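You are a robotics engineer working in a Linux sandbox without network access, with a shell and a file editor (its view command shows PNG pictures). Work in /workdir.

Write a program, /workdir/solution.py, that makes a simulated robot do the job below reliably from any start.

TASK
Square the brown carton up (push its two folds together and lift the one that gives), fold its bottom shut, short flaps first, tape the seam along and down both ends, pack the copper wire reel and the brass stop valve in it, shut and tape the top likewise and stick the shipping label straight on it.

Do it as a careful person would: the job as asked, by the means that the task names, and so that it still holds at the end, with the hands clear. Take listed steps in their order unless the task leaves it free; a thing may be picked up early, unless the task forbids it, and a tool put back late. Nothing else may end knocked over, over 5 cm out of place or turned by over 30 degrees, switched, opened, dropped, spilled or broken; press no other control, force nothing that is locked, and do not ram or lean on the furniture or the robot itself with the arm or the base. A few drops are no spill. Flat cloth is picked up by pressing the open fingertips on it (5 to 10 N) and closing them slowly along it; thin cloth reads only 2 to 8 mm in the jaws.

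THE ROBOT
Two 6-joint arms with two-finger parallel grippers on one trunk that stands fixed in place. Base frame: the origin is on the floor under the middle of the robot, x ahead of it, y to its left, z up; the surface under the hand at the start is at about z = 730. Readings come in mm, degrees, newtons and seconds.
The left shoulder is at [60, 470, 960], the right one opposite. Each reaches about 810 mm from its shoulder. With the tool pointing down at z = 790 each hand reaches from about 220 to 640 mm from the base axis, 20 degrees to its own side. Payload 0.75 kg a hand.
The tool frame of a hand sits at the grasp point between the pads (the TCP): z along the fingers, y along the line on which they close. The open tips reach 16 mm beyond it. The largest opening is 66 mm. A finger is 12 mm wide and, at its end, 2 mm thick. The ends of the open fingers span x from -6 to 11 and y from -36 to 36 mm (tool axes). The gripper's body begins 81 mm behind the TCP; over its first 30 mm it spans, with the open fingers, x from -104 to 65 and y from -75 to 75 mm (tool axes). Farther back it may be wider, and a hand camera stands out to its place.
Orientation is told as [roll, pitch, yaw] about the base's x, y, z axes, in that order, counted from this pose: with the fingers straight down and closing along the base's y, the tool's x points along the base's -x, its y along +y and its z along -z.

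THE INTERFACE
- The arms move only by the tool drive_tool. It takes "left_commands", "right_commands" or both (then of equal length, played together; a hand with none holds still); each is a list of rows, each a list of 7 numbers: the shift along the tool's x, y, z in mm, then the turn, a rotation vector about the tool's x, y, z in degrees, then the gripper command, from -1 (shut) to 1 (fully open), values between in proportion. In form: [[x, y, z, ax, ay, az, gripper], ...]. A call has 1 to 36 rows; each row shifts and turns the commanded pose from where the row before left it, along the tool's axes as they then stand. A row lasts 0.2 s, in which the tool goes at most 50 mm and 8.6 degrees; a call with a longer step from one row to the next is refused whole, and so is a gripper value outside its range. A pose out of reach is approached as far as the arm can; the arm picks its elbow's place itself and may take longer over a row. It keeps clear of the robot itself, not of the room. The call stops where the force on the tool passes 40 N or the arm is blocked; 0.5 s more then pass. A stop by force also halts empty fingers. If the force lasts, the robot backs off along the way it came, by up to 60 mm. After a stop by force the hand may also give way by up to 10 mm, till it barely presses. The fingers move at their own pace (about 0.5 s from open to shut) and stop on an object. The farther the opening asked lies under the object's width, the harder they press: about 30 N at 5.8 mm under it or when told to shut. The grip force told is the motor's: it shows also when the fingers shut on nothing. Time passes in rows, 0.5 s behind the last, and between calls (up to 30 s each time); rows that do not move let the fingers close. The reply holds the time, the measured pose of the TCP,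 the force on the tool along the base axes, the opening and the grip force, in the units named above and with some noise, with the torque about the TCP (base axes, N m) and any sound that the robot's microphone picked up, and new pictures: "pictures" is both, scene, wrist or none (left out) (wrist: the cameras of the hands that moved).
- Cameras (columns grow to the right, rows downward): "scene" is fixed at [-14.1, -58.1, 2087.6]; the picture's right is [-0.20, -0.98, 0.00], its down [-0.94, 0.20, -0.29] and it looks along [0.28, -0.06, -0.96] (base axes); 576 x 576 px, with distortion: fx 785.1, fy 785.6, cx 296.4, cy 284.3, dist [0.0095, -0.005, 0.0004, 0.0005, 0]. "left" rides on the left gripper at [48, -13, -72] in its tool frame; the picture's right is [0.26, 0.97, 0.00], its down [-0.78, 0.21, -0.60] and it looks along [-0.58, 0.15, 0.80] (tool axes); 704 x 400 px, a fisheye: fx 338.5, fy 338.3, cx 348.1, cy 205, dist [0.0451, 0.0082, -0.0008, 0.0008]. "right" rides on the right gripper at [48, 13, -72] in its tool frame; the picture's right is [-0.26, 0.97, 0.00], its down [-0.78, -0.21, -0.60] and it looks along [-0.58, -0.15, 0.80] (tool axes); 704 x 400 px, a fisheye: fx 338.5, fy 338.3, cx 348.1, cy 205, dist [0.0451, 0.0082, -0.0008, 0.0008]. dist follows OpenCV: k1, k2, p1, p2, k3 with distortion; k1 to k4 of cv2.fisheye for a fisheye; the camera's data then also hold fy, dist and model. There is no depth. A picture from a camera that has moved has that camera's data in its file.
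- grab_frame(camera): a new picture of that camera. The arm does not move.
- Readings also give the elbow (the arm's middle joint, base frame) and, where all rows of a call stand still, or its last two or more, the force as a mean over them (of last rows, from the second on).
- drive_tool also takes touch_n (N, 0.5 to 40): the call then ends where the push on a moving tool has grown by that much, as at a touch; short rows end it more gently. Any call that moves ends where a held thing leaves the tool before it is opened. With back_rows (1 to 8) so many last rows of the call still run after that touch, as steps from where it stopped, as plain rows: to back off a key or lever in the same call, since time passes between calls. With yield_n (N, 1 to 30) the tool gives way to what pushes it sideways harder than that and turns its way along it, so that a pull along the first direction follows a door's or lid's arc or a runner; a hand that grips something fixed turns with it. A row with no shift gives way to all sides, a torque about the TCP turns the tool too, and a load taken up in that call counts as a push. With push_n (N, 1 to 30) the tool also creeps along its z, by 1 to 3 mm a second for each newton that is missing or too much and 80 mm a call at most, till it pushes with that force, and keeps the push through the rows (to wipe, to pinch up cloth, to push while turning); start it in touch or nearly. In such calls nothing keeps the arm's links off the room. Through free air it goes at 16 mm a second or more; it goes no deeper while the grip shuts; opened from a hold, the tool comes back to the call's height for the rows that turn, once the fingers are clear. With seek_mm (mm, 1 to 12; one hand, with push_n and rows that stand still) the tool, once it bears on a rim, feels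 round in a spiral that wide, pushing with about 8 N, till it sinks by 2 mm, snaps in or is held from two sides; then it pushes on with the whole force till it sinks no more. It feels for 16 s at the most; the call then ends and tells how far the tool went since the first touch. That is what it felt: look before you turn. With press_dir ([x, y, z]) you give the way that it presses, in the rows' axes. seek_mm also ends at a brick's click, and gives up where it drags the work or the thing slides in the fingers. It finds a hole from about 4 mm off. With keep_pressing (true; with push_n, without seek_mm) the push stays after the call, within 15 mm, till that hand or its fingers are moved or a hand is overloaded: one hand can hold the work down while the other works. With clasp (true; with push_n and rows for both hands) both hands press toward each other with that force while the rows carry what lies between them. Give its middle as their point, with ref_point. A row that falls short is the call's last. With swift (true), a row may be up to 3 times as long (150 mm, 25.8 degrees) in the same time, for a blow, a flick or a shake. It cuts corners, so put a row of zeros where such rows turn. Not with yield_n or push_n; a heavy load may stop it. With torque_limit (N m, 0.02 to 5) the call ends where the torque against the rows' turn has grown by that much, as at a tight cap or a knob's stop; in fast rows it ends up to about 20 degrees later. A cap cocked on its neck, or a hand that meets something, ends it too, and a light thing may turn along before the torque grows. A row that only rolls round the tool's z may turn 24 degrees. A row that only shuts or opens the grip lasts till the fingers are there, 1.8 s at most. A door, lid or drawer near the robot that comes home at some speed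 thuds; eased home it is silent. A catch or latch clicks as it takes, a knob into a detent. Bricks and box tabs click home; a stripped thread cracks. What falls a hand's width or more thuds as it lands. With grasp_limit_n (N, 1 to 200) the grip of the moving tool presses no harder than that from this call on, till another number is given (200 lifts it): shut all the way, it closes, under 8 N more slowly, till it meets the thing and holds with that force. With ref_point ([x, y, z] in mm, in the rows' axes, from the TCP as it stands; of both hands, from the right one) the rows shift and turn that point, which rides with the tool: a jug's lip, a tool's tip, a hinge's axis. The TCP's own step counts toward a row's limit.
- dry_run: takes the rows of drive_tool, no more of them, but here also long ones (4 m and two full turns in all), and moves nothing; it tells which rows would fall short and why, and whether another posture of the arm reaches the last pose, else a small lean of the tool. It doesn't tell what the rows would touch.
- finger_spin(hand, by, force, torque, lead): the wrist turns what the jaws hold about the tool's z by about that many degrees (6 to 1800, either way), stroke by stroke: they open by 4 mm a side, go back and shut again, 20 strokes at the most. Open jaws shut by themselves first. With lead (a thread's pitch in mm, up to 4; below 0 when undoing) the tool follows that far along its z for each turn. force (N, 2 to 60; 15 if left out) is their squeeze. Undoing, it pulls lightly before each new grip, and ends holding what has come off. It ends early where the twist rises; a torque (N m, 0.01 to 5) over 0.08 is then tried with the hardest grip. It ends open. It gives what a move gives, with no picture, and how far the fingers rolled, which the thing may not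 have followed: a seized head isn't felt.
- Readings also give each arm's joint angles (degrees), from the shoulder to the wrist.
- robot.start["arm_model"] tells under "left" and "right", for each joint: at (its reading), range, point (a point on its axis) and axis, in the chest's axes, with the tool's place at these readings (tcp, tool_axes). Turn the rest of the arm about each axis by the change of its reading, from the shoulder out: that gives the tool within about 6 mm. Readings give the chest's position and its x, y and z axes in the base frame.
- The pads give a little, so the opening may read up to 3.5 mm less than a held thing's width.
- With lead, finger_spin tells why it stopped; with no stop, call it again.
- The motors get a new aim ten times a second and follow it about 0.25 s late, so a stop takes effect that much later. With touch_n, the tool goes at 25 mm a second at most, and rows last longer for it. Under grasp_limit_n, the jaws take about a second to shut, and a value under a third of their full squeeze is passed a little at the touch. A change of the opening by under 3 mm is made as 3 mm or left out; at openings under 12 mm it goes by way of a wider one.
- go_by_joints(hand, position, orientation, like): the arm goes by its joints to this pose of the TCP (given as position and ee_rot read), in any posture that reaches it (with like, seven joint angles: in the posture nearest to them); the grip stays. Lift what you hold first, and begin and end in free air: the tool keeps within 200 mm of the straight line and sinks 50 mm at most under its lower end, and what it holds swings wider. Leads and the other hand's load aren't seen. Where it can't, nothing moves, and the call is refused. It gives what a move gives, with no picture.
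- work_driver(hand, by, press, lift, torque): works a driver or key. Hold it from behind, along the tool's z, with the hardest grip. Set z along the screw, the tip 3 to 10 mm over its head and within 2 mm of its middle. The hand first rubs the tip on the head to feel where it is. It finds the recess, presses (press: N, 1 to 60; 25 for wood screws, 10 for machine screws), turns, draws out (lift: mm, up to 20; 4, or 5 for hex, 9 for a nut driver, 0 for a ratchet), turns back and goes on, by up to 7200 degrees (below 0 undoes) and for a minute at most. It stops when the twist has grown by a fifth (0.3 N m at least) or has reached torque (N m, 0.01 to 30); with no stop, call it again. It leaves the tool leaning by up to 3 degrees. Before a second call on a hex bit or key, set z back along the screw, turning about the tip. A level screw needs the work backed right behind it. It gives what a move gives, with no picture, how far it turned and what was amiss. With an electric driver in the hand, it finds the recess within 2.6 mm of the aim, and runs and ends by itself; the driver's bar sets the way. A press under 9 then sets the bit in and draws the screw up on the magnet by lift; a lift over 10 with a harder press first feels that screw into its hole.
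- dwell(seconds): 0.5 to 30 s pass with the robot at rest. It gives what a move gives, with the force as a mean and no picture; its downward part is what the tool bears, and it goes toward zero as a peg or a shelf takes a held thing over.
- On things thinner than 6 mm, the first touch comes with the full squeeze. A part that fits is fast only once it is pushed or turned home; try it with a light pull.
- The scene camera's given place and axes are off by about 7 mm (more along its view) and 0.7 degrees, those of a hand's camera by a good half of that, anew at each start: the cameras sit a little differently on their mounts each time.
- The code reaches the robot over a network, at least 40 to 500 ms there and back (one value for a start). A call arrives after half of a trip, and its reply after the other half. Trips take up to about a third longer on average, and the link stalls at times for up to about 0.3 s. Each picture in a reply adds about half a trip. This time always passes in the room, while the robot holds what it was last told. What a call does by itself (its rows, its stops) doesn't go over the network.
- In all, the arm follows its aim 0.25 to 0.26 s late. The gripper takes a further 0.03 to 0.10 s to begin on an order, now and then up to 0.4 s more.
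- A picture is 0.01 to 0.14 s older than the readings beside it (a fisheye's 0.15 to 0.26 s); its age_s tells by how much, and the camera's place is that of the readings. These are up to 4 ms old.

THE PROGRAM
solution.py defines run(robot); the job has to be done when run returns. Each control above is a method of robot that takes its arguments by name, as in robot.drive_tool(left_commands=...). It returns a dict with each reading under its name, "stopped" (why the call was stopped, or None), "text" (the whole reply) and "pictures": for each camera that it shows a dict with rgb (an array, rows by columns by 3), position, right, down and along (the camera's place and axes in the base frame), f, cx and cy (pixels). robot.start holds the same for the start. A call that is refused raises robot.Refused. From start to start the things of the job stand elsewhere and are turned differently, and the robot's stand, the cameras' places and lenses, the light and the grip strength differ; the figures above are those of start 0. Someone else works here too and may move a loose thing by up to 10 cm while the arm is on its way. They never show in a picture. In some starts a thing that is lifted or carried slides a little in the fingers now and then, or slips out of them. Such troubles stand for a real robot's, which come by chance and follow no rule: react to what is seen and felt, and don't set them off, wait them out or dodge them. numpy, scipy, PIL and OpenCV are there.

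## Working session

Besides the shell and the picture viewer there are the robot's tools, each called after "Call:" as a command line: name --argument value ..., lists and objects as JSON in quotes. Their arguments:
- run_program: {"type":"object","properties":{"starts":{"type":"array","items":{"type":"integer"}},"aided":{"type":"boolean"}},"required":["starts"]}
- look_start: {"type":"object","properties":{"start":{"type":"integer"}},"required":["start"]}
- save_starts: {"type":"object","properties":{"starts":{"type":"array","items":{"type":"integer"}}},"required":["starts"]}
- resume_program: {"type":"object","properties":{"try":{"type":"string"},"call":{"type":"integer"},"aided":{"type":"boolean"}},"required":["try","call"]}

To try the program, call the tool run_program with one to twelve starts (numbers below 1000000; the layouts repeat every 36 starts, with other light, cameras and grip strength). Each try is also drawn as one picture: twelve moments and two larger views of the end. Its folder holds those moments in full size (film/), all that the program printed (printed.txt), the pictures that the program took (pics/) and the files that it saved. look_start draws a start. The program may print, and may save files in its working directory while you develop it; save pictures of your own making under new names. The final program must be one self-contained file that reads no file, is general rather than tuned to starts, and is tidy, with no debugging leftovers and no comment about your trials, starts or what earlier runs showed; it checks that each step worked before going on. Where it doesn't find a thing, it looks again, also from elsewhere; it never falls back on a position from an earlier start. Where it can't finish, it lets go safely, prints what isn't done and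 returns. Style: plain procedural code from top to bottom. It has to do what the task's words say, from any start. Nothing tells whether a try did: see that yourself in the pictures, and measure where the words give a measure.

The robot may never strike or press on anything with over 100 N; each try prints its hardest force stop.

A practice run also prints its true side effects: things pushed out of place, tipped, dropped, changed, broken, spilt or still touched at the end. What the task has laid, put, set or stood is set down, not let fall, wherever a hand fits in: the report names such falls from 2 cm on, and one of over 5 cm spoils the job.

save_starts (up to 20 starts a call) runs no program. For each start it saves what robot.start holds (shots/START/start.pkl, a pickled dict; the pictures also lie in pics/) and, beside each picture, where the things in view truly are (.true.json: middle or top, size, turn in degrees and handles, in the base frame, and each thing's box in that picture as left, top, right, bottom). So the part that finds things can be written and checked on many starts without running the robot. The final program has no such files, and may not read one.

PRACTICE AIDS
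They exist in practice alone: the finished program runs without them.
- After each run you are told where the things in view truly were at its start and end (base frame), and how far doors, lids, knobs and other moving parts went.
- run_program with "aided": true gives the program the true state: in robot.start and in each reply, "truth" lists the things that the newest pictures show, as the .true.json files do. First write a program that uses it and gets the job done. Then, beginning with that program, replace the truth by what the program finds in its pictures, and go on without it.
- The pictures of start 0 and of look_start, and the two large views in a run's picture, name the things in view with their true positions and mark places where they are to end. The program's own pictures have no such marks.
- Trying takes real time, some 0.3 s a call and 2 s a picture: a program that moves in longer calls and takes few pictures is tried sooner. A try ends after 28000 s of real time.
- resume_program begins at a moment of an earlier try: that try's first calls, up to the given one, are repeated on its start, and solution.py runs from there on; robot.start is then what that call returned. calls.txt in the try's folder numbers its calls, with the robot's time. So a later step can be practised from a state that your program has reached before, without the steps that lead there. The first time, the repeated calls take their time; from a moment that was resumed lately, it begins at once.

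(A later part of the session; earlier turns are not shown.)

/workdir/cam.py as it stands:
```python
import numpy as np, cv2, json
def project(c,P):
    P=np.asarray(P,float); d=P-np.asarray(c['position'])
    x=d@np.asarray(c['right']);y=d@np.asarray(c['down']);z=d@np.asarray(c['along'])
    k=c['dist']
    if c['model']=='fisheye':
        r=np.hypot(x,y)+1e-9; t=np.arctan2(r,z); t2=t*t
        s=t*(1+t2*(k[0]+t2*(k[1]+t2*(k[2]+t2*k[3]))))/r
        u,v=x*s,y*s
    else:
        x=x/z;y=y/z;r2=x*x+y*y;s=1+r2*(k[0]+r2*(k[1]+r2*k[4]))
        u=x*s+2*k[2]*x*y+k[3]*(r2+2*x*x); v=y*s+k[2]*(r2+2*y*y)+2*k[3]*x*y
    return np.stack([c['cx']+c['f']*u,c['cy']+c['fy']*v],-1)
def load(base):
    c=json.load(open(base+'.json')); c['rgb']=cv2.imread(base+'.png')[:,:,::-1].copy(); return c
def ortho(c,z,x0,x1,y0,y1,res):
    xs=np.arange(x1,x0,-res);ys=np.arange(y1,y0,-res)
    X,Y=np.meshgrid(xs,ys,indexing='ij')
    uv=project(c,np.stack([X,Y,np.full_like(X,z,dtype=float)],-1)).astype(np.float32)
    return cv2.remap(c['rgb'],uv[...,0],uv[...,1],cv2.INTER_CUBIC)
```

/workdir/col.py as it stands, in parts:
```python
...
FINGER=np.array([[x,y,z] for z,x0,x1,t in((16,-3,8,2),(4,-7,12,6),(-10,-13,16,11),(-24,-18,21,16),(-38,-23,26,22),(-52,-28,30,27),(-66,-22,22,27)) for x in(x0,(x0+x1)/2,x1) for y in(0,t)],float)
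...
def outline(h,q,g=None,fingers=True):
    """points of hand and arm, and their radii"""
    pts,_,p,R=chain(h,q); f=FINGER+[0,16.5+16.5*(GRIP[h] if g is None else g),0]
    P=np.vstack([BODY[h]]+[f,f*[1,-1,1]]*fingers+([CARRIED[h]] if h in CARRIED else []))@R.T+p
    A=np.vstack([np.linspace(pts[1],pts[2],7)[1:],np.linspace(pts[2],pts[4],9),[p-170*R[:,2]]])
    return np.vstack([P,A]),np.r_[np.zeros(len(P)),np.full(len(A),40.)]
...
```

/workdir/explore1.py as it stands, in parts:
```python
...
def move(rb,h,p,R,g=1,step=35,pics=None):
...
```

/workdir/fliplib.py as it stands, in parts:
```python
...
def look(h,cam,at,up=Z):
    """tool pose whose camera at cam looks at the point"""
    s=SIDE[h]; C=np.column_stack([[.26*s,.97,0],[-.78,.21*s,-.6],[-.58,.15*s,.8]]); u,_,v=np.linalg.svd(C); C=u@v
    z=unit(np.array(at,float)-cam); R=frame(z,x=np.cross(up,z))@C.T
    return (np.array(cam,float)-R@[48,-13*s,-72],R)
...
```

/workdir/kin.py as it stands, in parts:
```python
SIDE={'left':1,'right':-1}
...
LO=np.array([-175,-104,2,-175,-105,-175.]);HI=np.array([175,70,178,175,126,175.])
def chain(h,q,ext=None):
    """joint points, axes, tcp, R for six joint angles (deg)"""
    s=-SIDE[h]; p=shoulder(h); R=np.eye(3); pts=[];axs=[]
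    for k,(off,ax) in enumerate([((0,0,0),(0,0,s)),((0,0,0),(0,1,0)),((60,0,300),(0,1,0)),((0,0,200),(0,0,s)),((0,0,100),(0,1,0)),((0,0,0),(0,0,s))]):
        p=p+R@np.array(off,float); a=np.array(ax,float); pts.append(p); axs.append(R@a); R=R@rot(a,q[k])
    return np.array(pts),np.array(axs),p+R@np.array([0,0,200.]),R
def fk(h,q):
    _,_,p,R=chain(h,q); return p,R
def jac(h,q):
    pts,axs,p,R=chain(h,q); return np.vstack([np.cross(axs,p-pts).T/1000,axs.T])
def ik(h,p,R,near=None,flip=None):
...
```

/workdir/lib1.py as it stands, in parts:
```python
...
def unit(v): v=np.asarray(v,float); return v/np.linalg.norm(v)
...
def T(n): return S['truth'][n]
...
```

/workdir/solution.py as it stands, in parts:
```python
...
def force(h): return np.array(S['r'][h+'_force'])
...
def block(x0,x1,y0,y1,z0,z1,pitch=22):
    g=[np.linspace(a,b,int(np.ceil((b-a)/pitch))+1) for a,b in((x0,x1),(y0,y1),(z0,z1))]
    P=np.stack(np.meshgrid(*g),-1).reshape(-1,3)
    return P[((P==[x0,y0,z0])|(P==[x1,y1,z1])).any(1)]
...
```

```bash
cd /workdir && cat > survey_opt2.py <<'E'
exec(open('lib1.py').read()); exec(open('kin.py').read()); exec(open('lib2.py').read()); exec(open('col.py').read()); exec(open('fliplib.py').read())
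import cv2,sys
from cam import project
XX,cnt,W=pickle.load(open('/tmp/cloud.pkl','rb'));rng=np.random.default_rng(int(sys.argv[1]));N=int(sys.argv[2])
XX=XX[rng.choice(len(XX),260,replace=False,p=cnt/cnt.sum())]
def mount(h):
    s=SIDE[h]; C=np.column_stack([[.26*s,.97,0],[-.78,.21*s,-.6],[-.58,.15*s,.8]]); u,_,v=np.linalg.svd(C); return np.array([48,-13*s,-72.]),u@v
def camera(p,R): return dict(position=p,right=R[:,0],down=R[:,1],along=R[:,2],f=338.5,fy=338.3,cx=348,cy=205,dist=[.045,.008,0,0],model='fisheye')
MASK={}
for h in HANDS:
    m=np.ones((400,704),np.uint8)
    for sg in(1,-1): cv2.fillConvexPoly(m,cv2.convexHull(project(camera(*mount(h)),FINGER*[1,sg,1]).astype(np.int32)),0)
    MASK[h]=m
print(MASK['left'].mean())
G=np.array([[x,y,745.] for x in range(270,640,60) for y in range(-620,400,60)])
def seen(h,p,R,P):
    uv=project(camera(p,R),P).astype(int);ok=(uv>5).all(1)&(uv<[699,395]).all(1);ok[ok]=MASK[h][uv[ok,1],uv[ok,0]]>0;return ok
def skew(v):
    z=np.zeros(len(v));return np.stack([np.c_[z,-v[:,2],v[:,1]],np.c_[v[:,2],z,-v[:,0]],np.c_[-v[:,1],v[:,0],z]],1)
def info(q):
    n=len(XX);A=np.zeros((n,3,3));Wm=np.zeros((n,3,24));C=np.zeros((24,24));cov=np.zeros(len(G))
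    for k,h in enumerate(HANDS):
        pts,axs,p,R=chain(h,q);mp,mR=mount(h);c=p+R@mp;ok=seen(h,c,R@mR,XX)
        Tw=np.zeros((6,24));Tw[:,12*k:12*k+6]=np.vstack([np.cross(axs,c-pts).T,axs.T])*np.pi/180;Tw[:3,12*k+6:12*k+9]=R;Tw[3:,12*k+9:12*k+12]=R*np.pi/180
        v=XX-c;dist=np.linalg.norm(v,axis=1);u=v/dist[:,None];w=ok*(dist<900)*.5/.8**2
        Jx=340*(np.eye(3)-u[:,:,None]*u[:,None,:])/dist[:,None,None];Jc=np.concatenate([-Jx,340*skew(u)],2)@Tw
        A+=w[:,None,None]*Jx.transpose(0,2,1)@Jx;Wm+=w[:,None,None]*Jx.transpose(0,2,1)@Jc;C+=np.einsum('n,nij,nik->jk',w,Jc,Jc)
        v=G-c;dist=np.linalg.norm(v,axis=1);cov+=seen(h,c,R@mR,G)*np.clip((600-dist)/200,0,1)*np.clip((-v[:,2]/dist-.45)/.25,0,1)
    return A,Wm,C,cov
sig=np.tile([.6,.6,.6,1.8,1.2,1.8,3,3,3,.3,.3,.3],2);JW=[]
for k,h in enumerate(HANDS):
    for q in W[h]:
        J=np.zeros((3,24));J[:,12*k:12*k+6]=jac(h,q)[:3]*1000*np.pi/180;JW.append(J)
JW=np.array(JW)
def cost(A,Wm,C,cov):
    H=C-Wm.reshape(-1,24).T@np.linalg.solve(A+1e-5*np.eye(3),Wm).reshape(-1,24)+np.diag(1/sig**2)
    e=np.sqrt(np.einsum('nij,jk,nik->ni',JW,np.linalg.inv(H),JW).mean(0));d=(np.clip(3-cov,0,3)**2).mean()
    return np.linalg.norm(e)+.5*d,e,d
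GRIP['left']=-1;Cn=[]
while len(Cn)<350:
    cam=np.array([rng.uniform(230,520),rng.uniform(40,560),rng.uniform(960,1180)]);at=np.array([rng.uniform(380,800),rng.uniform(-250,400),770])
    p,R=look('left',cam,at,unit(rng.normal(size=3)));q=ik('left',p,R)
    if q is None or (q<LO+12).any() or (q>HI-12).any() or q[4]<15 or abs(q[3])>130: continue
    P,r=outline('left',q)
    if (P[:,2]-r).min()<890 or (P[:,1]-r).min()<25 or (P[:,0]+r-.5*(P[:,2]-730)).max()>520 or (P[:len(P)-16,0].min()<130): continue
    Cn.append((q,info(q)))
add=lambda L:[sum(Cn[i][1][k] for i in L) for k in range(4)]
sel=list(rng.choice(len(Cn),N))
for it in range(3):
    for j in range(N):
        base=add(sel[:j]+sel[j+1:]);sel[j]=int(np.argmin([cost(*[a+b for a,b in zip(base,c[1])])[0] for c in Cn]))
    c=cost(*add(sel));print(np.round(c[0],2),np.round(c[1]*100),round(c[2],2))
print('random',np.round(cost(*add(list(range(20))))[1]*100))
import itertools
q0=np.array([45,15,75,0,90,45]);Q=[Cn[i][0] for i in sel];D=np.abs((np.array([q0]+Q)[:,None]-np.array([q0]+Q))*[2,2,2,1,1,1]).max(2)
best=min(itertools.permutations(range(1,N+1)),key=lambda o:D[(0,)+o,o+(0,)].sum())
for i in best: print([int(round(v)) for v in Q[i-1]],',  #',fk('left',Q[i-1])[0])
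print(np.minimum(add(sel)[3],9).reshape(7,-1)[::-1,::-1])
E
python3 survey_opt2.py 1 8 & python3 survey_opt2.py 2 9 > /tmp/o2; wait; cat /tmp/o2
```

```text
0.5988707386363636
0.61 [24. 22. 30.] 0.35
0.55 [20. 21. 27.] 0.32
0.55 [20. 21. 27.] 0.32
random [11. 12. 18.]
[35, 11, 93, 44, 40, 58] ,  # [ 441.   88. 1045.]
[8, 35, 57, 19, 91, 12] ,  # [558. 331. 974.]
[1, -7, 99, 23, 97, -13] ,  # [ 352.  390. 1072.]
[-33, -12, 129, 67, 61, 91] ,  # [ 414.  509. 1022.]
[0, -12, 121, 42, 79, 11] ,  # [ 327.  339. 1017.]
[-1, -27, 136, 17, 59, -20] ,  # [306. 422. 970.]
[48, -1, 106, -41, 66, -139] ,  # [ 409.  263. 1031.]
[68, -5, 141, -90, 53, -36] ,  # [331. 229. 960.]
[[2. 2. 3. 3. 3. 3. 2. 3. 3. 3. 3. 2. 2. 1. 1. 2. 2.]
 [4. 4. 4. 4. 3. 3. 3. 4. 4. 4. 4. 4. 4. 3. 3. 2. 2.]
 [3. 3. 4. 2. 3. 3. 3. 2. 2. 3. 4. 3. 3. 3. 3. 3. 3.]
 [3. 3. 2. 4. 3. 4. 4. 3. 4. 3. 2. 3. 3. 4. 4. 3. 3.]
 [2. 2. 3. 4. 5. 5. 5. 4. 4. 3. 2. 2. 3. 3. 3. 2. 2.]
 [4. 3. 3. 4. 4. 5. 5. 3. 3. 3. 3. 2. 4. 3. 2. 2. 3.]
 [3. 3. 3. 3. 2. 3. 4. 2. 2. 3. 2. 2. 3. 2. 2. 2. 3.]]
0.5988707386363636
0.45 [19. 17. 22.] 0.23
0.4 [17. 16. 19.] 0.2
0.4 [17. 16. 19.] 0.2
random [15. 16. 19.]
[29, -12, 131, 108, 23, 11] ,  # [ 403.  197. 1058.]
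[24, 30, 73, 25, 72, -91] ,  # [495. 185. 939.]
[49, 9, 107, -51, 64, -85] ,  # [433. 259. 975.]
[25, -17, 131, -52, 46, -83] ,  # [ 413.  428. 1006.]
[-11, -8, 107, 32, 74, -26] ,  # [ 414.  432. 1048.]
[-43, 1, 130, 68, 97, -23] ,  # [ 350.  490. 1025.]
[-1, 18, 76, 39, 93, 32] ,  # [ 490.  353. 1050.]
[22, 34, 54, 3, 83, 34] ,  # [567. 259. 985.]
[36, 36, 52, 27, 88, 44] ,  # [ 442.   83. 1002.]
[[4. 3. 3. 3. 4. 3. 4. 3. 4. 3. 3. 3. 4. 3. 3. 2. 1.]
 [3. 3. 2. 3. 3. 3. 3. 3. 3. 3. 3. 3. 3. 4. 4. 3. 2.]
 [3. 3. 3. 3. 3. 5. 4. 3. 2. 3. 3. 3. 3. 4. 4. 4. 3.]
 [3. 3. 3. 3. 4. 5. 5. 4. 3. 3. 3. 3. 4. 4. 4. 4. 2.]
 [3. 3. 3. 2. 4. 5. 5. 5. 4. 3. 3. 3. 3. 2. 3. 3. 2.]
 [3. 3. 3. 3. 4. 4. 4. 4. 3. 3. 3. 3. 2. 2. 3. 4. 2.]
 [2. 3. 3. 4. 2. 2. 2. 2. 4. 3. 3. 2. 2. 3. 3. 2. 1.]]
```

```bash
mkdir -p /workdir/src && cd /workdir && cat > src/a_base.py <<'E'
"""Erects a carton, tapes its bottom, packs it, tapes its top and labels it.

Lengths are in mm, angles in degrees, forces in N, places in the base frame. A pose is (position, axes);
a waypoint is a pose, with the force that the tool is to exert there as an optional third member.
"""
import cv2
import numpy as np
from scipy.linalg import block_diag
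from scipy.sparse import coo_matrix
from scipy.sparse.csgraph import connected_components
from scipy.spatial.transform import Rotation

X, Y, Z = np.eye(3)
LEFT, RIGHT = HANDS = ("left", "right")
SIDE = {LEFT: 1, RIGHT: -1}
OTHER = {LEFT: RIGHT, RIGHT: LEFT}
TABLE = 730.0
STATE = {}  # the robot, its last reply, and what has been found out about the room


class Trouble(Exception):
    """A step has not worked."""


# ---------------------------------------------------------------- geometry

def sin(angle):
    return np.sin(np.radians(angle))


def cos(angle):
    return np.cos(np.radians(angle))


def norm(v):
    return np.linalg.norm(v, axis=-1)


def unit(v):
    return np.asarray(v, float) / norm(v)[..., None]


def heading(angle):
    return np.stack([cos(angle), sin(angle), 0 * cos(angle)], -1)


def azimuth(v):
    return np.degrees(np.arctan2(v[1], v[0]))


def wrap(angle, period=360):
    return (angle + period / 2) % period - period / 2


def rot(axis, angle):
    x, y, z = unit(axis)
    k = np.array([[0, -z, y], [z, 0, -x], [-y, x, 0]])
    return np.eye(3) + sin(angle) * k + (1 - cos(angle)) * k @ k


def frame(z, x):
    """Axes with this z, and with x as near to the given one as can be."""
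    y = unit(np.cross(z, x))
    return np.column_stack([np.cross(y, unit(z)), y, unit(z)])


def moved(pose, shift):
    return (pose[0] + shift, *pose[1:])


def grid(*ranges):
    return np.stack(np.meshgrid(*ranges, indexing="ij"), -1).reshape(-1, len(ranges)).astype(float)


# ---------------------------------------------------------------- the arms

LINKS = np.array([[0, 0, 0], [0, 0, 0], [60, 0, 300], [0, 0, 200], [0, 0, 100], [0, 0, 0]], float)
LOWEST = np.array([-175, -104, 2, -175, -105, -175.0])
HIGHEST = np.array([175, 70, 178, 175, 126, 175.0])
STIFFNESS = np.array([1.2, 4.2, 3.8, 0.7, 1.3, 0.19])  # N m per degree
DOWN = np.diag([-1.0, 1, -1])
TIP = np.array([2, 0, 16.0])
ARM = {hand: {} for hand in HANDS}


def shoulder(hand):
    return np.array([60.0, 470 * SIDE[hand], 960])


def chain(hand, q):
    """The joints' points and axes, and the tool's pose, at the joint angles q."""
    p, axes, points, directions = shoulder(hand), np.eye(3), [], []
    roll = -SIDE[hand] * Z
    for link, axis, angle in zip(LINKS, (roll, Y, Y, roll, Y, roll), q):
        p = p + axes @ link
        points.append(p)
        directions.append(axes @ axis)
        axes = axes @ rot(axis, angle)
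    return np.array(points), np.array(directions), p + 200 * axes[:, 2], axes


def forward(hand, q):
    return chain(hand, q)[2:]


def inverse(hand, pose, near=None):
    """Joint angles for a pose, in the posture nearest to near; None if it is too far."""
    w = pose[0] - 200 * pose[1][:, 2] - shoulder(hand)
    d, upper, fore, crank = norm(w), np.hypot(60, 300), 300, np.arctan2(60, 300)
    if not 60 < d < upper + fore - 0.5:
        return None
    q2 = np.arctan2(np.hypot(w[0], w[1]), w[2]) - np.arccos((upper**2 + d**2 - fore**2) / (2 * upper * d)) - crank
    q3 = np.pi - np.arccos((upper**2 + fore**2 - d**2) / (2 * upper * fore)) + crank
    m = (rot(Z, azimuth(w)) @ rot(Y, np.degrees(q2 + q3))).T @ pose[1]
    s = -SIDE[hand]
    q = np.degrees([s * np.arctan2(w[1], w[0]), q2, q3, s * np.arctan2(m[1, 2], m[0, 2]),
                    np.arccos(np.clip(m[2, 2], -1, 1)), s * np.arctan2(m[2, 1], -m[2, 0])])
    flipped = np.r_[q[:3], wrap(q[3] + 180), -q[4], wrap(q[5] + 180)]
    return q if near is None or np.abs(q - near).sum() <= np.abs(flipped - near).sum() else flipped


def within(q, margin=0):
    return q is not None and (q > LOWEST + margin).all() and (q < HIGHEST - margin).all()


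def lever(hand, q, point):
    """The matrix that turns a force at a point of the tool into joint torques."""
    points, axes, p, tool = chain(hand, q)
    return np.cross(axes, p + tool @ point - points) / 1000


def droop(hand, q):
    """How far the joints sag under the arm's weight and its load, and their dead band."""
    points, axes, _, tool = chain(hand, q)
    index = np.arange(6)[:, None]
    arms = (points[4] + tool @ [-15, 0, 80] - points
            + 0.7 * (points[4] - points) * (index < 3) + 0.8 * (points[2] - points) * (index < 2))
    moment = (np.cross(arms, -Z) * axes).sum(1) / 1000
    weight, middle = ARM[hand]["load"]
    sag = moment * [0, 1.22, 0.8, 5.5, 4, 0] - weight * lever(hand, q, middle) @ Z / STIFFNESS
    return sag, np.array([0.14, 0.27 + 0.57 * abs(moment[1]), 0.43, 0.22, 0.18, 0.2])


def read_joints(hand):
    """The joint angles as read, refined by the finer reading of the tool's pose."""
    reply = STATE["reply"]
    q = np.array(reply[hand + "_joint angles"])[[0, 1, 3, 4, 5, 6]]
    axes = Rotation.from_euler("xyz", reply[hand + "_ee_rot"], degrees=True).as_matrix() @ DOWN
    fine = inverse(hand, (np.array(reply[hand + "_position"]), axes), q)
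    return fine if fine is not None and np.abs(fine - q).max() < 0.5 else q


def joints(hand):
    return read_joints(hand) + ARM[hand]["offset"]


def actual(hand, point=TIP):
    """Where a point of the tool has got to."""
    p, axes = forward(hand, joints(hand))
    return p + axes @ point


def aimed(hand):
    return forward(hand, ARM[hand]["aim"])


def opening(hand):
    return STATE["reply"][hand + "_gripper_width"]


def heard(sound):
    return sound in STATE["sounds"]


def call(control, **arguments):
    reply = getattr(STATE["robot"], control)(**arguments)
    STATE["reply"] = {**STATE["reply"], **reply}
    STATE["sounds"] += str(reply.get("heard") or "")
    return reply


def anchor(hand):
    """Makes the commanded pose known, as that which keeps the arm where it is."""
    arm, q = ARM[hand], joints(hand)
    arm.update(aim=q, lead=np.zeros(6), push=np.zeros(3))
    p, axes = arm["command"] = forward(hand, q - arm["offset"] - droop(hand, q)[0])
    turn = Rotation.from_matrix(axes @ DOWN).as_euler("xyz", degrees=True)
    try:
        call("go_by_joints", hand=hand, position=p.tolist(), orientation=turn.tolist(),
             like=list(STATE["reply"][hand + "_joint angles"]))
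    except STATE["robot"].Refused:
        pass


def next_row(hand, q, push, lead):
    """The row that brings the soft arm to the joint angles q, pushing with the given force."""
    arm = ARM[hand]
    sag, band = droop(hand, q)
    if lead:
        arm["lead"] = np.clip(arm["lead"] + 2 * (q - arm["aim"]), -band, band)
    goal = forward(hand, q + arm["lead"] - arm["offset"] - sag + lever(hand, q, arm["point"]) @ push / STIFFNESS)
    p, axes = arm["command"]
    shift = axes.T @ (goal[0] - p)
    turn = Rotation.from_matrix(axes.T @ goal[1]).as_rotvec(degrees=True)
    shift, turn = shift * 49.5 / max(norm(shift), 49.5), turn * 8.5 / max(norm(turn), 8.5)
    arm.update(aim=q, push=push, command=(p + axes @ shift, axes @ Rotation.from_rotvec(turn, True).as_matrix()))
    return [*shift.tolist(), *turn.tolist(), float(np.clip(arm["jaws"] / 33 - 1, -1, 1))]


def play(tracks, lead=True):
    """Plays a list of (joint angles, push) for each hand, a row for each."""
    for first in range(0, len(next(iter(tracks.values()))), 36):
        rows = {hand + "_commands": [next_row(hand, q, push, lead) for q, push in track[first:first + 36]]
                for hand, track in tracks.items()}
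        reply = call("drive_tool", **rows)
        if reply["stopped"] or "out of reach" in reply["text"]:
            for hand in HANDS:
                anchor(hand)
            raise Trouble(f"a move was cut short ({reply['stopped'] or 'out of reach'})")


def count_rows(a, b, step, turn):
    angle = np.degrees(np.arccos(np.clip((np.trace(a[1].T @ b[1]) - 1) / 2, -1, 1)))
    return int(np.ceil(max(norm(b[0] - a[0]) / step, angle / turn, 1)))


def go(left=None, right=None, step=25, turn=5, still=0, lead=True):
    """Moves the hands together in straight lines through their waypoints; step and turn are a row's."""
    ways = {hand: [way] if isinstance(way, tuple) else way for hand, way in zip(HANDS, (left, right)) if way}
    last = {hand: (*aimed(hand), ARM[hand]["push"]) for hand in ways}
    tracks = {hand: [(ARM[hand]["aim"], ARM[hand]["push"])] for hand in ways}
    for waypoints in zip(*ways.values()):
        goal = {hand: (*waypoint, np.zeros(3))[:3] for hand, waypoint in zip(ways, waypoints)}
        rows = max(max(count_rows(last[hand], goal[hand], step, turn),
                       int(np.ceil(norm(goal[hand][2] - last[hand][2]) / 3))) for hand in ways)
        for hand, track in tracks.items():
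            a, b = last[hand], goal[hand]
            twist = Rotation.from_matrix(a[1].T @ b[1]).as_rotvec()
            for k in np.arange(1, rows + 1) / rows:
                pose = a[0] + k * (b[0] - a[0]), a[1] @ Rotation.from_rotvec(k * twist).as_matrix()
                q = inverse(hand, pose, track[-1][0])
                if not within(q) or np.abs(q - track[-1][0]).max() > 60:
                    raise Trouble(f"the {hand} hand cannot reach {pose[0].round()}")
                track.append((q, a[2] + k * (b[2] - a[2])))
        last = goal
    play({hand: track[1:] + track[-1:] * still for hand, track in tracks.items()}, lead)


def set_jaws(hand, width, rows=3):
    """Opens or shuts the jaws with the arm at rest; with no rows, they move during the next move."""
    ARM[hand]["jaws"] = width
    if rows:
        play({hand: [(ARM[hand]["aim"], ARM[hand]["push"])] * rows})


def stick(tip, toward, slope, roll=0):
    """The pose with the fingertips at tip, pointing toward an azimuth and down by slope."""
    axes = frame(cos(slope) * heading(toward) - sin(slope) * Z, -sin(slope) * heading(toward) - cos(slope) * Z)
    axes = axes @ rot(Z, roll)
    return tip - axes @ TIP, axes


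# ---------------------------------------------------------------- keeping clear

def solid(middle, size, axes=np.eye(3)):
    return np.array(middle, float), axes, np.array(size, float) / 2


def shell(x0, x1, y0, y1, z0, z1, pitch=22):
    """Points on the surface of a block."""
    points = grid(*[np.linspace(a, b, int(np.ceil((b - a) / pitch)) + 1) for a, b in ((x0, x1), (y0, y1), (z0, z1))])
    return points[((points == [x0, y0, z0]) | (points == [x1, y1, z1])).any(1)]


FINGER = np.array([[x, y, z] for z in range(16, -53, -17)
                   for x in np.linspace(-3 - 0.37 * (16 - z), 8 + 0.32 * (16 - z), 3)
                   for y in (0, 2 + 0.37 * (16 - z))])
PALM = {hand: [shell(-25, 25, -76, 76, -99, -73), shell(-113, -60, -27, 27, -138, -93),
               shell(44, 65, -13 * SIDE[hand] - 14, -13 * SIDE[hand] + 14, -94, -72),
               shell(-60, -25, -20, 20, -133, -85), shell(-34, 34, -34, 34, -160, -100, 34)] for hand in HANDS}
ROOM = {"table": solid((600, 0, TABLE - 100), (900, 3000, 200)), "beam": solid((0, 0, 770), (350, 1400, 112)),
        **{hand: solid(shoulder(hand) - 110 * Z, (190, 190, 100)) for hand in HANDS}}


def fingers(width):
    finger = FINGER + width / 2 * Y
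    return [finger, finger * [1, -1, 1]]


def outline(hand, q, width=None):
    """Points all over the arm, the hand and what it carries, and a radius for each."""
    points, _, p, axes = chain(hand, q)
    parts = PALM[hand] + fingers(ARM[hand]["jaws"] if width is None else width) + ARM[hand]["carried"]
    tool = np.vstack(parts) @ axes.T + p
    links = np.vstack([np.linspace(points[1], points[2], 7)[1:], np.linspace(points[2], points[4], 9),
                       p - 170 * axes[:, 2]])
    return np.vstack([tool, links]), np.r_[np.zeros(len(tool)), np.full(len(links), 40.0)]


def distance(points, block):
    beyond = np.abs((points - block[0]) @ block[1]) - block[2]
    return norm(np.maximum(beyond, 0)) + np.minimum(beyond.max(-1), 0)


def gap(points, radii, solids):
    return min((distance(points, block) - radii).min() for block in solids)


def arm_solids(hand, q):
    points, _, p, axes = chain(hand, q)
    parts = [((0, 0, -28), (56, 90, 90)), ((20, 0, -86), (90, 152, 28)), ((-45, 0, -115), (140, 60, 55)),
             ((0, 0, -165), (76, 76, 130))]
    parts += [((part.max(0) + part.min(0)) / 2, np.ptp(part, axis=0)) for part in ARM[hand]["carried"]]
    links = [solid((a + b) / 2, (70, 70, norm(b - a) + 60), frame(b - a, np.cross(b - a, Z) + 1e-6))
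             for a, b in (points[[1, 2]], points[[2, 4]])]
    return [solid(p + axes @ middle, size, axes) for middle, size in parts] + links


def joint_rows(hand, a, b):
    rows = 1
    while True:
        angles = np.linspace(a, b, rows + 1)
        poses = [forward(hand, q) for q in angles]
        if all(count_rows(u, v, 42, 7.5) == 1 for u, v in zip(poses, poses[1:])):
            return list(angles[1:])
        rows += 1 + rows // 8


def route(hand, a, b, solids):
    """Joint angles, row by row, that lead from a to b around the solids."""
    ends = [(points, gap(points, radii, solids)) for points, radii in (outline(hand, a), outline(hand, b))]

    def free(u, v):
        for q in np.linspace(u, v, int(np.abs(v - u).max() / 3) + 2):
            points, radii = outline(hand, q)
            if gap(points, radii, solids) < min(30, *[g - 3 + 0.15 * norm(points - end).max() for end, g in ends]):
                return False
        return True

    def around(q):
        p, axes = forward(hand, q)
        home = unit((shoulder(hand) - p) * [1, 1, 0])
        near = [inverse(hand, (p + k * way, axes), q)
                for k in (50, 100, 160, 230) for way in (Z, -axes[:, 2], unit(Z + home), home)]
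        return [q] + [c for c in near if within(c) and np.abs(c - q).max() < 70 and free(q, c)][:8]

    def length(way):
        return np.abs(np.diff(way, axis=0) * [2, 2, 2, 1, 1, 0.5]).max(1).sum()

    ways = [[a, b]]
    if not free(a, b):
        starts, goals, mean = around(a), around(b), (a + b) / 2
        high = [np.r_[mean[0] - back, lift, mean[3:]] for back in (0, 25, 50) for lift in ((-10, 80), (-35, 100))]
        ways = sorted(([a, u, v, b] for u in starts for v in goals), key=length)
        ways += sorted(([a, u, m, v, b] for u in starts[:5] for v in goals[:5] for m in high), key=length)
    for way in ways:
        if all(free(u, v) for u, v in zip(way[1:-2], way[2:-1])):
            return [q for u, v in zip(way, way[1:]) if norm(u - v) > 1e-6 for q in joint_rows(hand, u, v)] or [b]
    raise Trouble(f"there is no free way for the {hand} hand")


def travel(left=None, right=None):
    """Brings the hands through free air to poses or joint angles, together where their ways lie apart."""
    goals = {hand: inverse(hand, goal) if isinstance(goal, tuple) else np.array(goal, float)
             for hand, goal in zip(HANDS, (left, right)) if goal is not None}
    for hand, q in goals.items():
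        if not within(q):
            raise Trouble(f"a place is out of the {hand} hand's reach")
    room = list(ROOM.values())
    if len(goals) == 2:
        ways = {hand: route(hand, ARM[hand]["aim"], goals[hand], room) for hand in HANDS}
        rows = max(map(len, ways.values()))
        ways = {hand: way + way[-1:] * (rows - len(way)) for hand, way in ways.items()}
        apart = [gap(*outline(LEFT, a), arm_solids(RIGHT, b)) for a, b in zip(ways[LEFT], ways[RIGHT])]
        if min(apart) > min(40, apart[0] - 3, apart[-1] - 3):
            return play({hand: [(q, np.zeros(3)) for q in way] for hand, way in ways.items()})
    for hand in sorted(goals, key=lambda h: -gap(*outline(h, goals[h]), arm_solids(OTHER[h], ARM[OTHER[h]]["aim"]))):
        way = route(hand, ARM[hand]["aim"], goals[hand], room + arm_solids(OTHER[hand], ARM[OTHER[hand]]["aim"]))
        play({hand: [(q, np.zeros(3)) for q in way]})


def wake(robot):
    STATE.update(robot=robot, reply=robot.start, sounds="", scene=np.zeros(6))
    for hand in HANDS:
        ARM[hand].update(offset=np.zeros(6), mount=np.zeros(6), jaws=66, point=TIP, load=(0, TIP), carried=[])
        anchor(hand)
E
cat > src/dev.py <<'E'


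# ================================================================ DEV
import pickle, glob, os, time, traceback
np.set_printoptions(precision=0, suppress=True, linewidth=200)
DEV = {'log': [], 'truth': {}, 'moves': 0, 'marks': [], 'cases': []}
def say(*a): print(*a, file=open('say.txt', 'a'))
_call = call
def _note(r, control):
    for t in r.get('truth') or []: DEV['truth'][t['name'].replace('brown carton ', '')] = dict(t, t=STATE.get('reply', r).get('time_s'))
    DEV['log'].append(dict({k: v for k, v in r.items() if k not in ('pictures', 'arm_model')}, control=control, arm={h: dict(ARM[h]) for h in HANDS},
                           pics={k: {a: b for a, b in v.items() if a != 'rgb'} for k, v in (r.get('pictures') or {}).items()}))
def call(control, **arguments):
    r = _call(control, **arguments)
    if control != 'grab_frame': DEV['moves'] += 1
    _note(r, control)
    if r.get('stopped') or r.get('heard'): say(f"   #{DEV['moves']} t{r['time_s']}", (r.get('stopped') or '')[:120], r.get('heard') or '')
    return r
def T(n): return DEV['truth'][n]
def dump():
    pickle.dump({k: DEV[k] for k in ('log', 'marks', 'cases', 'truth')}, open('log.pkl', 'wb'))
E
cat > e39.py <<'E'
SURVEY = [[29, -12, 131, 108, 23, 11], [24, 30, 73, 25, 72, -91], [49, 9, 107, -51, 64, -85],
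          [25, -17, 131, -52, 46, -83], [-11, -8, 107, 32, 74, -26], [-43, 1, 130, 68, 97, -23],
          [-1, 18, 76, 39, 93, 32], [22, 34, 54, 3, 83, 34], [36, 36, 52, 27, 88, 44]]
def run(robot):
    _note(robot.start,'start'); wake(robot)
    ROOM['unknown']=solid((600,0,790),(900,3000,120))
    try:
        for h in HANDS: set_jaws(h,0,0)
        for k,q in enumerate(SURVEY):
            travel(q,q); set_jaws(LEFT,0,1)
            for c in HANDS+(('scene',) if k in(4,5) else ()): call('grab_frame',camera=c)
    except Trouble as e: say('ERR',e)
    finally: dump()
E
cat src/a_base.py src/dev.py e39.py > solution.py
cat > fake2.py <<'E'
"""python3 fake2.py START : plays solution.py on an ideal robot without pictures"""
import sys,os,pickle,numpy as np
from scipy.spatial.transform import Rotation as Rot
ns={};exec(open('/workdir/solution.py').read(),ns)
st=pickle.load(open(f'/workdir/shots/{sys.argv[1]}/start.pkl','rb'))
class Fake:
    start=st;Refused=KeyError
    def __init__(s): s.r=dict(st);s.p={};s.r['pictures']={}
    def drive_tool(s,**a):
        for h in s.p:
            for row in a.get(h+'_commands',[]):
                p,R=s.p[h];s.p[h]=(p+R@row[:3],R@Rot.from_rotvec(row[3:6],degrees=True).as_matrix())
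                q=ns['inverse'](h,s.p[h],np.array(s.r[h+'_joint angles'])[[0,1,3,4,5,6]])
                if q is not None: s.r[h+'_joint angles']=[q[0],q[1],0,*q[2:]]
                s.r[h+'_position']=list(s.p[h][0]);s.r[h+'_ee_rot']=list(Rot.from_matrix(s.p[h][1]@ns['DOWN']).as_euler('xyz',degrees=True));s.r[h+'_gripper_width']=33+33*row[6]
        s.r['time_s']=round(s.r['time_s']+.5+.2*len(a.get('left_commands') or a.get('right_commands')),1);s.r['stopped']=None;s.r['text']=''
        return dict(s.r)
    def grab_frame(s,**a): return dict(s.r)
    def go_by_joints(s,hand,position,orientation,like=None): s.p[hand]=(np.array(position),Rot.from_euler('xyz',orientation,degrees=True).as_matrix()@ns['DOWN']);return dict(s.r)
    def dwell(s,**a): return dict(s.r)
os.makedirs('/tmp/fake',exist_ok=True);os.chdir('/tmp/fake');open('say.txt','w')
f=Fake();ns['run'](f);print('FAKE',f.r['time_s'],open('say.txt').read()[-600:])
E
for s in 0 8 23; do time python3 fake2.py $s; done 2>&1 | grep -v '^$\|user\|sys'
```

```text
FAKE 34.6 
real	0m1.210s
FAKE 34.6 
real	0m0.912s
FAKE 34.6 
real	0m0.926s
```

Call:
run_program --starts '[1,4,8,12,16,21,23,24,25,32,34,26]' --aided true

```text
start 1: the program ran to its end; ended at 45 s after 40 calls; force stops 0; side effects: none; picture: runs/053_start1/film.png
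truly, at the start (base frame, mm): brown carton middle [470.0, 20.0, 732.0], turned -90.0 degrees; copper wire reel middle [317.0, 237.0, 749.0], turned 128.0 degrees; brown carton inside top [425.0, 20.0, 808.0], turned -90.0 degrees; brass stop valve middle [433.0, 316.0, 750.0], turned -51.0 degrees; shipping label middle [565.0, 255.0, 805.0], turned -90.0 degrees; brown carton front bottom flap middle [381.0, 20.0, 732.0], turned to 0.0 degrees (shut 90.0, open 0.0); brown carton left bottom flap middle [385.0, 55.0, 738.0], turned to 0.0 degrees (shut 90.0, open 0.0); brown carton back bottom flap middle [381.0, -130.0, 741.0], turned to 0.0 degrees (shut 90.0, open 0.0); brown carton left wall middle [470.0, 55.0, 738.0], turned to 2.0 degrees (shut 90.0, open 0.0); brown carton back wall middle [470.0, -130.0, 741.0], turned to 178.0 degrees (shut 90.0, open 0.0); terminal block middle [407.0, 433.0, 748.0], turned -90.0 degrees; terminal cover middle [531.0, 436.0, 751.0], turned -90.0 degrees; brown carton left top flap middle [555.0, 55.0, 738.0], turned to 0.0 degrees (shut 90.0, open 0.0); brown carton front top flap middle [559.0, 20.0, 732.0], turned to 0.0 degrees (shut 90.0, open 0.0); shaft cap middle [469.0, 475.0, 746.0], turned -90.0 degrees; label feeder middle [591.0, 255.0, 767.0], turned -90.0 degrees
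truly, at the end (base frame, mm): copper wire reel middle [317.0, 237.0, 749.0], turned 128.0 degrees; brown carton inside top [425.0, 20.0, 808.0], turned -90.0 degrees; brass stop valve middle [433.0, 316.0, 750.0], turned -51.0 degrees; shipping label middle [565.0, 255.0, 805.0], turned -90.0 degrees; brown carton left wall middle [470.0, 55.0, 738.0], turned to 2.0 degrees (shut 90.0, open 0.0); brown carton back wall middle [470.0, -130.0, 741.0], turned to 178.0 degrees (shut 90.0, open 0.0); brown carton left bottom flap middle [385.0, 55.0, 738.0], turned to 0.0 degrees (shut 90.0, open 0.0); brown carton back bottom flap middle [381.0, -130.0, 741.0], turned to 0.0 degrees (shut 90.0, open 0.0); brown carton front bottom flap middle [381.0, 20.0, 732.0], turned to 0.0 degrees (shut 90.0, open 0.0); brown carton left top flap middle [555.0, 55.0, 738.0], turned to 0.0 degrees (shut 90.0, open 0.0); brown carton back top flap middle [559.0, -130.0, 741.0], turned to 0.0 degrees (shut 90.0, open 0.0); brown carton front top flap middle [559.0, 20.0, 732.0], turned to 0.0 degrees (shut 90.0, open 0.0); label feeder middle [591.0, 255.0, 767.0], turned -90.0 degrees; red tape gun middle [494.0, -358.0, 759.0], turned 5.0 degrees; carton leaflet middle [819.0, -45.0, 863.0], turned -90.0 degrees; terminal block middle [407.0, 433.0, 748.0], turned -90.0 degrees
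truly, parts that move: brown carton front bottom flap turns from 90 (shut) to 0 (open) degrees: 0 at the start, 0 to 0 on the way, 0 at the end; brown carton left bottom flap turns from 90 (shut) to 0 (open) degrees: 0 at the start, 0 to 0 on the way, 0 at the end; brown carton back bottom flap turns from 90 (shut) to 0 (open) degrees: 0 at the start, 0 to 0 on the way, 0 at the end; brown carton left wall turns from 90 (shut) to 0 (open) degrees: 2 at the start, 2 to 2 on the way, 2 at the end; brown carton back wall turns from 90 (shut) to 0 (open) degrees: 178 at the start, 178 to 178 on the way, 178 at the end; brown carton left top flap turns from 90 (shut) to 0 (open) degrees: 0 at the start, 0 to 0 on the way, 0 at the end; brown carton front top flap turns from 90 (shut) to 0 (open) degrees: 0 at the start, 0 to 0 on the way, 0 at the end; brown carton back top flap turns from 90 (shut) to 0 (open) degrees: 0 at the start, 0 to 0 on the way, 0 at the end

start 4: the program ran to its end; ended at 46 s after 40 calls; force stops 0; side effects: none; picture: runs/053_start4/film.png
truly, at the start (base frame, mm): brown carton middle [420.0, -130.0, 732.0], turned -90.0 degrees; copper wire reel middle [314.0, 155.0, 749.0], turned -109.0 degrees; brown carton inside top [375.0, -130.0, 808.0], turned -90.0 degrees; brass stop valve middle [384.0, 50.0, 750.0], turned -174.0 degrees; shipping label middle [515.0, 105.0, 805.0], turned -90.0 degrees; terminal block middle [357.0, 283.0, 748.0], turned -90.0 degrees; brown carton left bottom flap middle [335.0, -95.0, 738.0], turned to 0.0 degrees (shut 90.0, open 0.0); brown carton front bottom flap middle [331.0, -130.0, 732.0], turned to 0.0 degrees (shut 90.0, open 0.0); label feeder middle [541.0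, 105.0, 767.0], turned -90.0 degrees; terminal cover middle [481.0, 286.0, 751.0], turned -90.0 degrees; shaft cap middle [419.0, 325.0, 746.0], turned -90.0 degrees; brown carton left wall middle [420.0, -95.0, 738.0], turned to 2.0 degrees (shut 90.0, open 0.0); brown carton back bottom flap middle [331.0, -280.0, 741.0], turned to 0.0 degrees (shut 90.0, open 0.0); thumb nut middle [357.0, 380.0, 747.0], turned 90.0 degrees; brown carton back wall middle [420.0, -280.0, 741.0], turned to 178.0 degrees (shut 90.0, open 0.0); speed knob middle [543.0, 270.0, 748.0], turned -90.0 degrees
truly, at the end (base frame, mm): brown carton middle [420.0, -130.0, 732.0], turned -90.0 degrees; copper wire reel middle [314.0, 155.0, 749.0], turned -109.0 degrees; brown carton inside top [375.0, -130.0, 808.0], turned -90.0 degrees; brass stop valve middle [384.0, 50.0, 750.0], turned -174.0 degrees; shipping label middle [515.0, 105.0, 805.0], turned -90.0 degrees; label feeder middle [541.0, 105.0, 767.0], turned -90.0 degrees; brown carton left wall middle [420.0, -95.0, 738.0], turned to 2.0 degrees (shut 90.0, open 0.0); brown carton left top flap middle [505.0, -95.0, 738.0], turned to 0.0 degrees (shut 90.0, open 0.0); brown carton front top flap middle [509.0, -130.0, 732.0], turned to 0.0 degrees (shut 90.0, open 0.0); brown carton left bottom flap middle [335.0, -95.0, 738.0], turned to 0.0 degrees (shut 90.0, open 0.0); brown carton front bottom flap middle [331.0, -130.0, 732.0], turned to 0.0 degrees (shut 90.0, open 0.0); terminal cover middle [481.0, 286.0, 751.0], turned -90.0 degrees; speed knob middle [543.0, 270.0, 748.0], turned -90.0 degrees; brown carton back wall middle [420.0, -280.0, 741.0], turned to 178.0 degrees (shut 90.0, open 0.0); terminal block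 middle [357.0, 283.0, 748.0], turned -90.0 degrees; brown carton back top flap middle [509.0, -280.0, 741.0], turned to 0.0 degrees (shut 90.0, open 0.0)
truly, parts that move: brown carton left bottom flap turns from 90 (shut) to 0 (open) degrees: 0 at the start, 0 to 0 on the way, 0 at the end; brown carton front bottom flap turns from 90 (shut) to 0 (open) degrees: 0 at the start, 0 to 0 on the way, 0 at the end; brown carton left wall turns from 90 (shut) to 0 (open) degrees: 2 at the start, 2 to 2 on the way, 2 at the end; brown carton back bottom flap turns from 90 (shut) to 0 (open) degrees: 0 at the start, 0 to 0 on the way, 0 at the end; brown carton back wall turns from 90 (shut) to 0 (open) degrees: 178 at the start, 178 to 178 on the way, 178 at the end; brown carton back top flap turns from 90 (shut) to 0 (open) degrees: 0 at the start, 0 to 0 on the way, 0 at the end; brown carton front top flap turns from 90 (shut) to 0 (open) degrees: 0 at the start, 0 to 0 on the way, 0 at the end; brown carton left top flap turns from 90 (shut) to 0 (open) degrees: 0 at the start, 0 to 0 on the way, 0 at the end

start 8: the program ran to its end; ended at 43 s after 40 calls; force stops 0; side effects: none; picture: runs/053_start8/film.png
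truly, at the start (base frame, mm): brown carton middle [493.0, -123.0, 732.0], turned -104.0 degrees; copper wire reel middle [417.0, 96.0, 749.0], turned -7.0 degrees; brown carton inside top [450.0, -112.0, 808.0], turned -104.0 degrees; brass stop valve middle [327.0, 80.0, 750.0], turned -10.0 degrees; shipping label middle [544.0, 120.0, 805.0], turned -95.0 degrees; brown carton back bottom flap middle [370.0, -246.0, 741.0], turned to 0.0 degrees (shut 90.0, open 0.0); brown carton front bottom flap middle [407.0, -101.0, 732.0], turned to 0.0 degrees (shut 90.0, open 0.0); terminal block middle [407.0, 283.0, 748.0], turned -90.0 degrees; brown carton left bottom flap middle [419.0, -68.0, 738.0], turned to 0.0 degrees (shut 90.0, open 0.0); brown carton back wall middle [456.0, -268.0, 741.0], turned to 178.0 degrees (shut 90.0, open 0.0); brown carton left wall middle [501.0, -89.0, 738.0], turned to 2.0 degrees (shut 90.0, open 0.0); label feeder middle [570.0, 118.0, 767.0], turned -95.0 degrees; shaft cap middle [469.0, 325.0, 746.0], turned -90.0 degrees; terminal cover middle [531.0, 286.0, 751.0], turned -90.0 degrees; thumb nut middle [407.0, 380.0, 747.0], turned 90.0 degrees; thumb nut middle [469.0, 380.0, 747.0], turned 90.0 degrees
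truly, at the end (base frame, mm): brown carton middle [493.0, -123.0, 732.0], turned -104.0 degrees; copper wire reel middle [417.0, 96.0, 749.0], turned -7.0 degrees; brown carton inside top [450.0, -112.0, 808.0], turned -104.0 degrees; brass stop valve middle [327.0, 80.0, 750.0], turned -10.0 degrees; shipping label middle [544.0, 120.0, 805.0], turned -95.0 degrees; brown carton left bottom flap middle [419.0, -68.0, 738.0], turned to 0.0 degrees (shut 90.0, open 0.0); brown carton left wall middle [501.0, -89.0, 738.0], turned to 2.0 degrees (shut 90.0, open 0.0); brown carton front bottom flap middle [407.0, -101.0, 732.0], turned to 0.0 degrees (shut 90.0, open 0.0); label feeder middle [570.0, 118.0, 767.0], turned -95.0 degrees; brown carton left top flap middle [584.0, -110.0, 738.0], turned to 0.0 degrees (shut 90.0, open 0.0); brown carton front top flap middle [579.0, -145.0, 732.0], turned to 0.0 degrees (shut 90.0, open 0.0); brown carton back bottom flap middle [370.0, -246.0, 741.0], turned to 0.0 degrees (shut 90.0, open 0.0); brown carton back wall middle [456.0, -268.0, 741.0], turned to 178.0 degrees (shut 90.0, open 0.0); terminal block middle [407.0, 283.0, 748.0], turned -90.0 degrees; terminal cover middle [531.0, 286.0, 751.0], turned -90.0 degrees; brown carton back top flap middle [542.0, -290.0, 741.0], turned to 0.0 degrees (shut 90.0, open 0.0)
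truly, parts that move: brown carton back bottom flap turns from 90 (shut) to 0 (open) degrees: 0 at the start, 0 to 0 on the way, 0 at the end; brown carton front bottom flap turns from 90 (shut) to 0 (open) degrees: 0 at the start, 0 to 0 on the way, 0 at the end; brown carton left bottom flap turns from 90 (shut) to 0 (open) degrees: 0 at the start, 0 to 0 on the way, 0 at the end; brown carton back wall turns from 90 (shut) to 0 (open) degrees: 178 at the start, 178 to 178 on the way, 178 at the end; brown carton left wall turns from 90 (shut) to 0 (open) degrees: 2 at the start, 2 to 2 on the way, 2 at the end; brown carton back top flap turns from 90 (shut) to 0 (open) degrees: 0 at the start, 0 to 0 on the way, 0 at the end; brown carton front top flap turns from 90 (shut) to 0 (open) degrees: 0 at the start, 0 to 0 on the way, 0 at the end; brown carton left top flap turns from 90 (shut) to 0 (open) degrees: 0 at the start, 0 to 0 on the way, 0 at the end

start 12: the program ran to its end; ended at 47 s after 40 calls; force stops 0; side effects: none; picture: runs/053_start12/film.png
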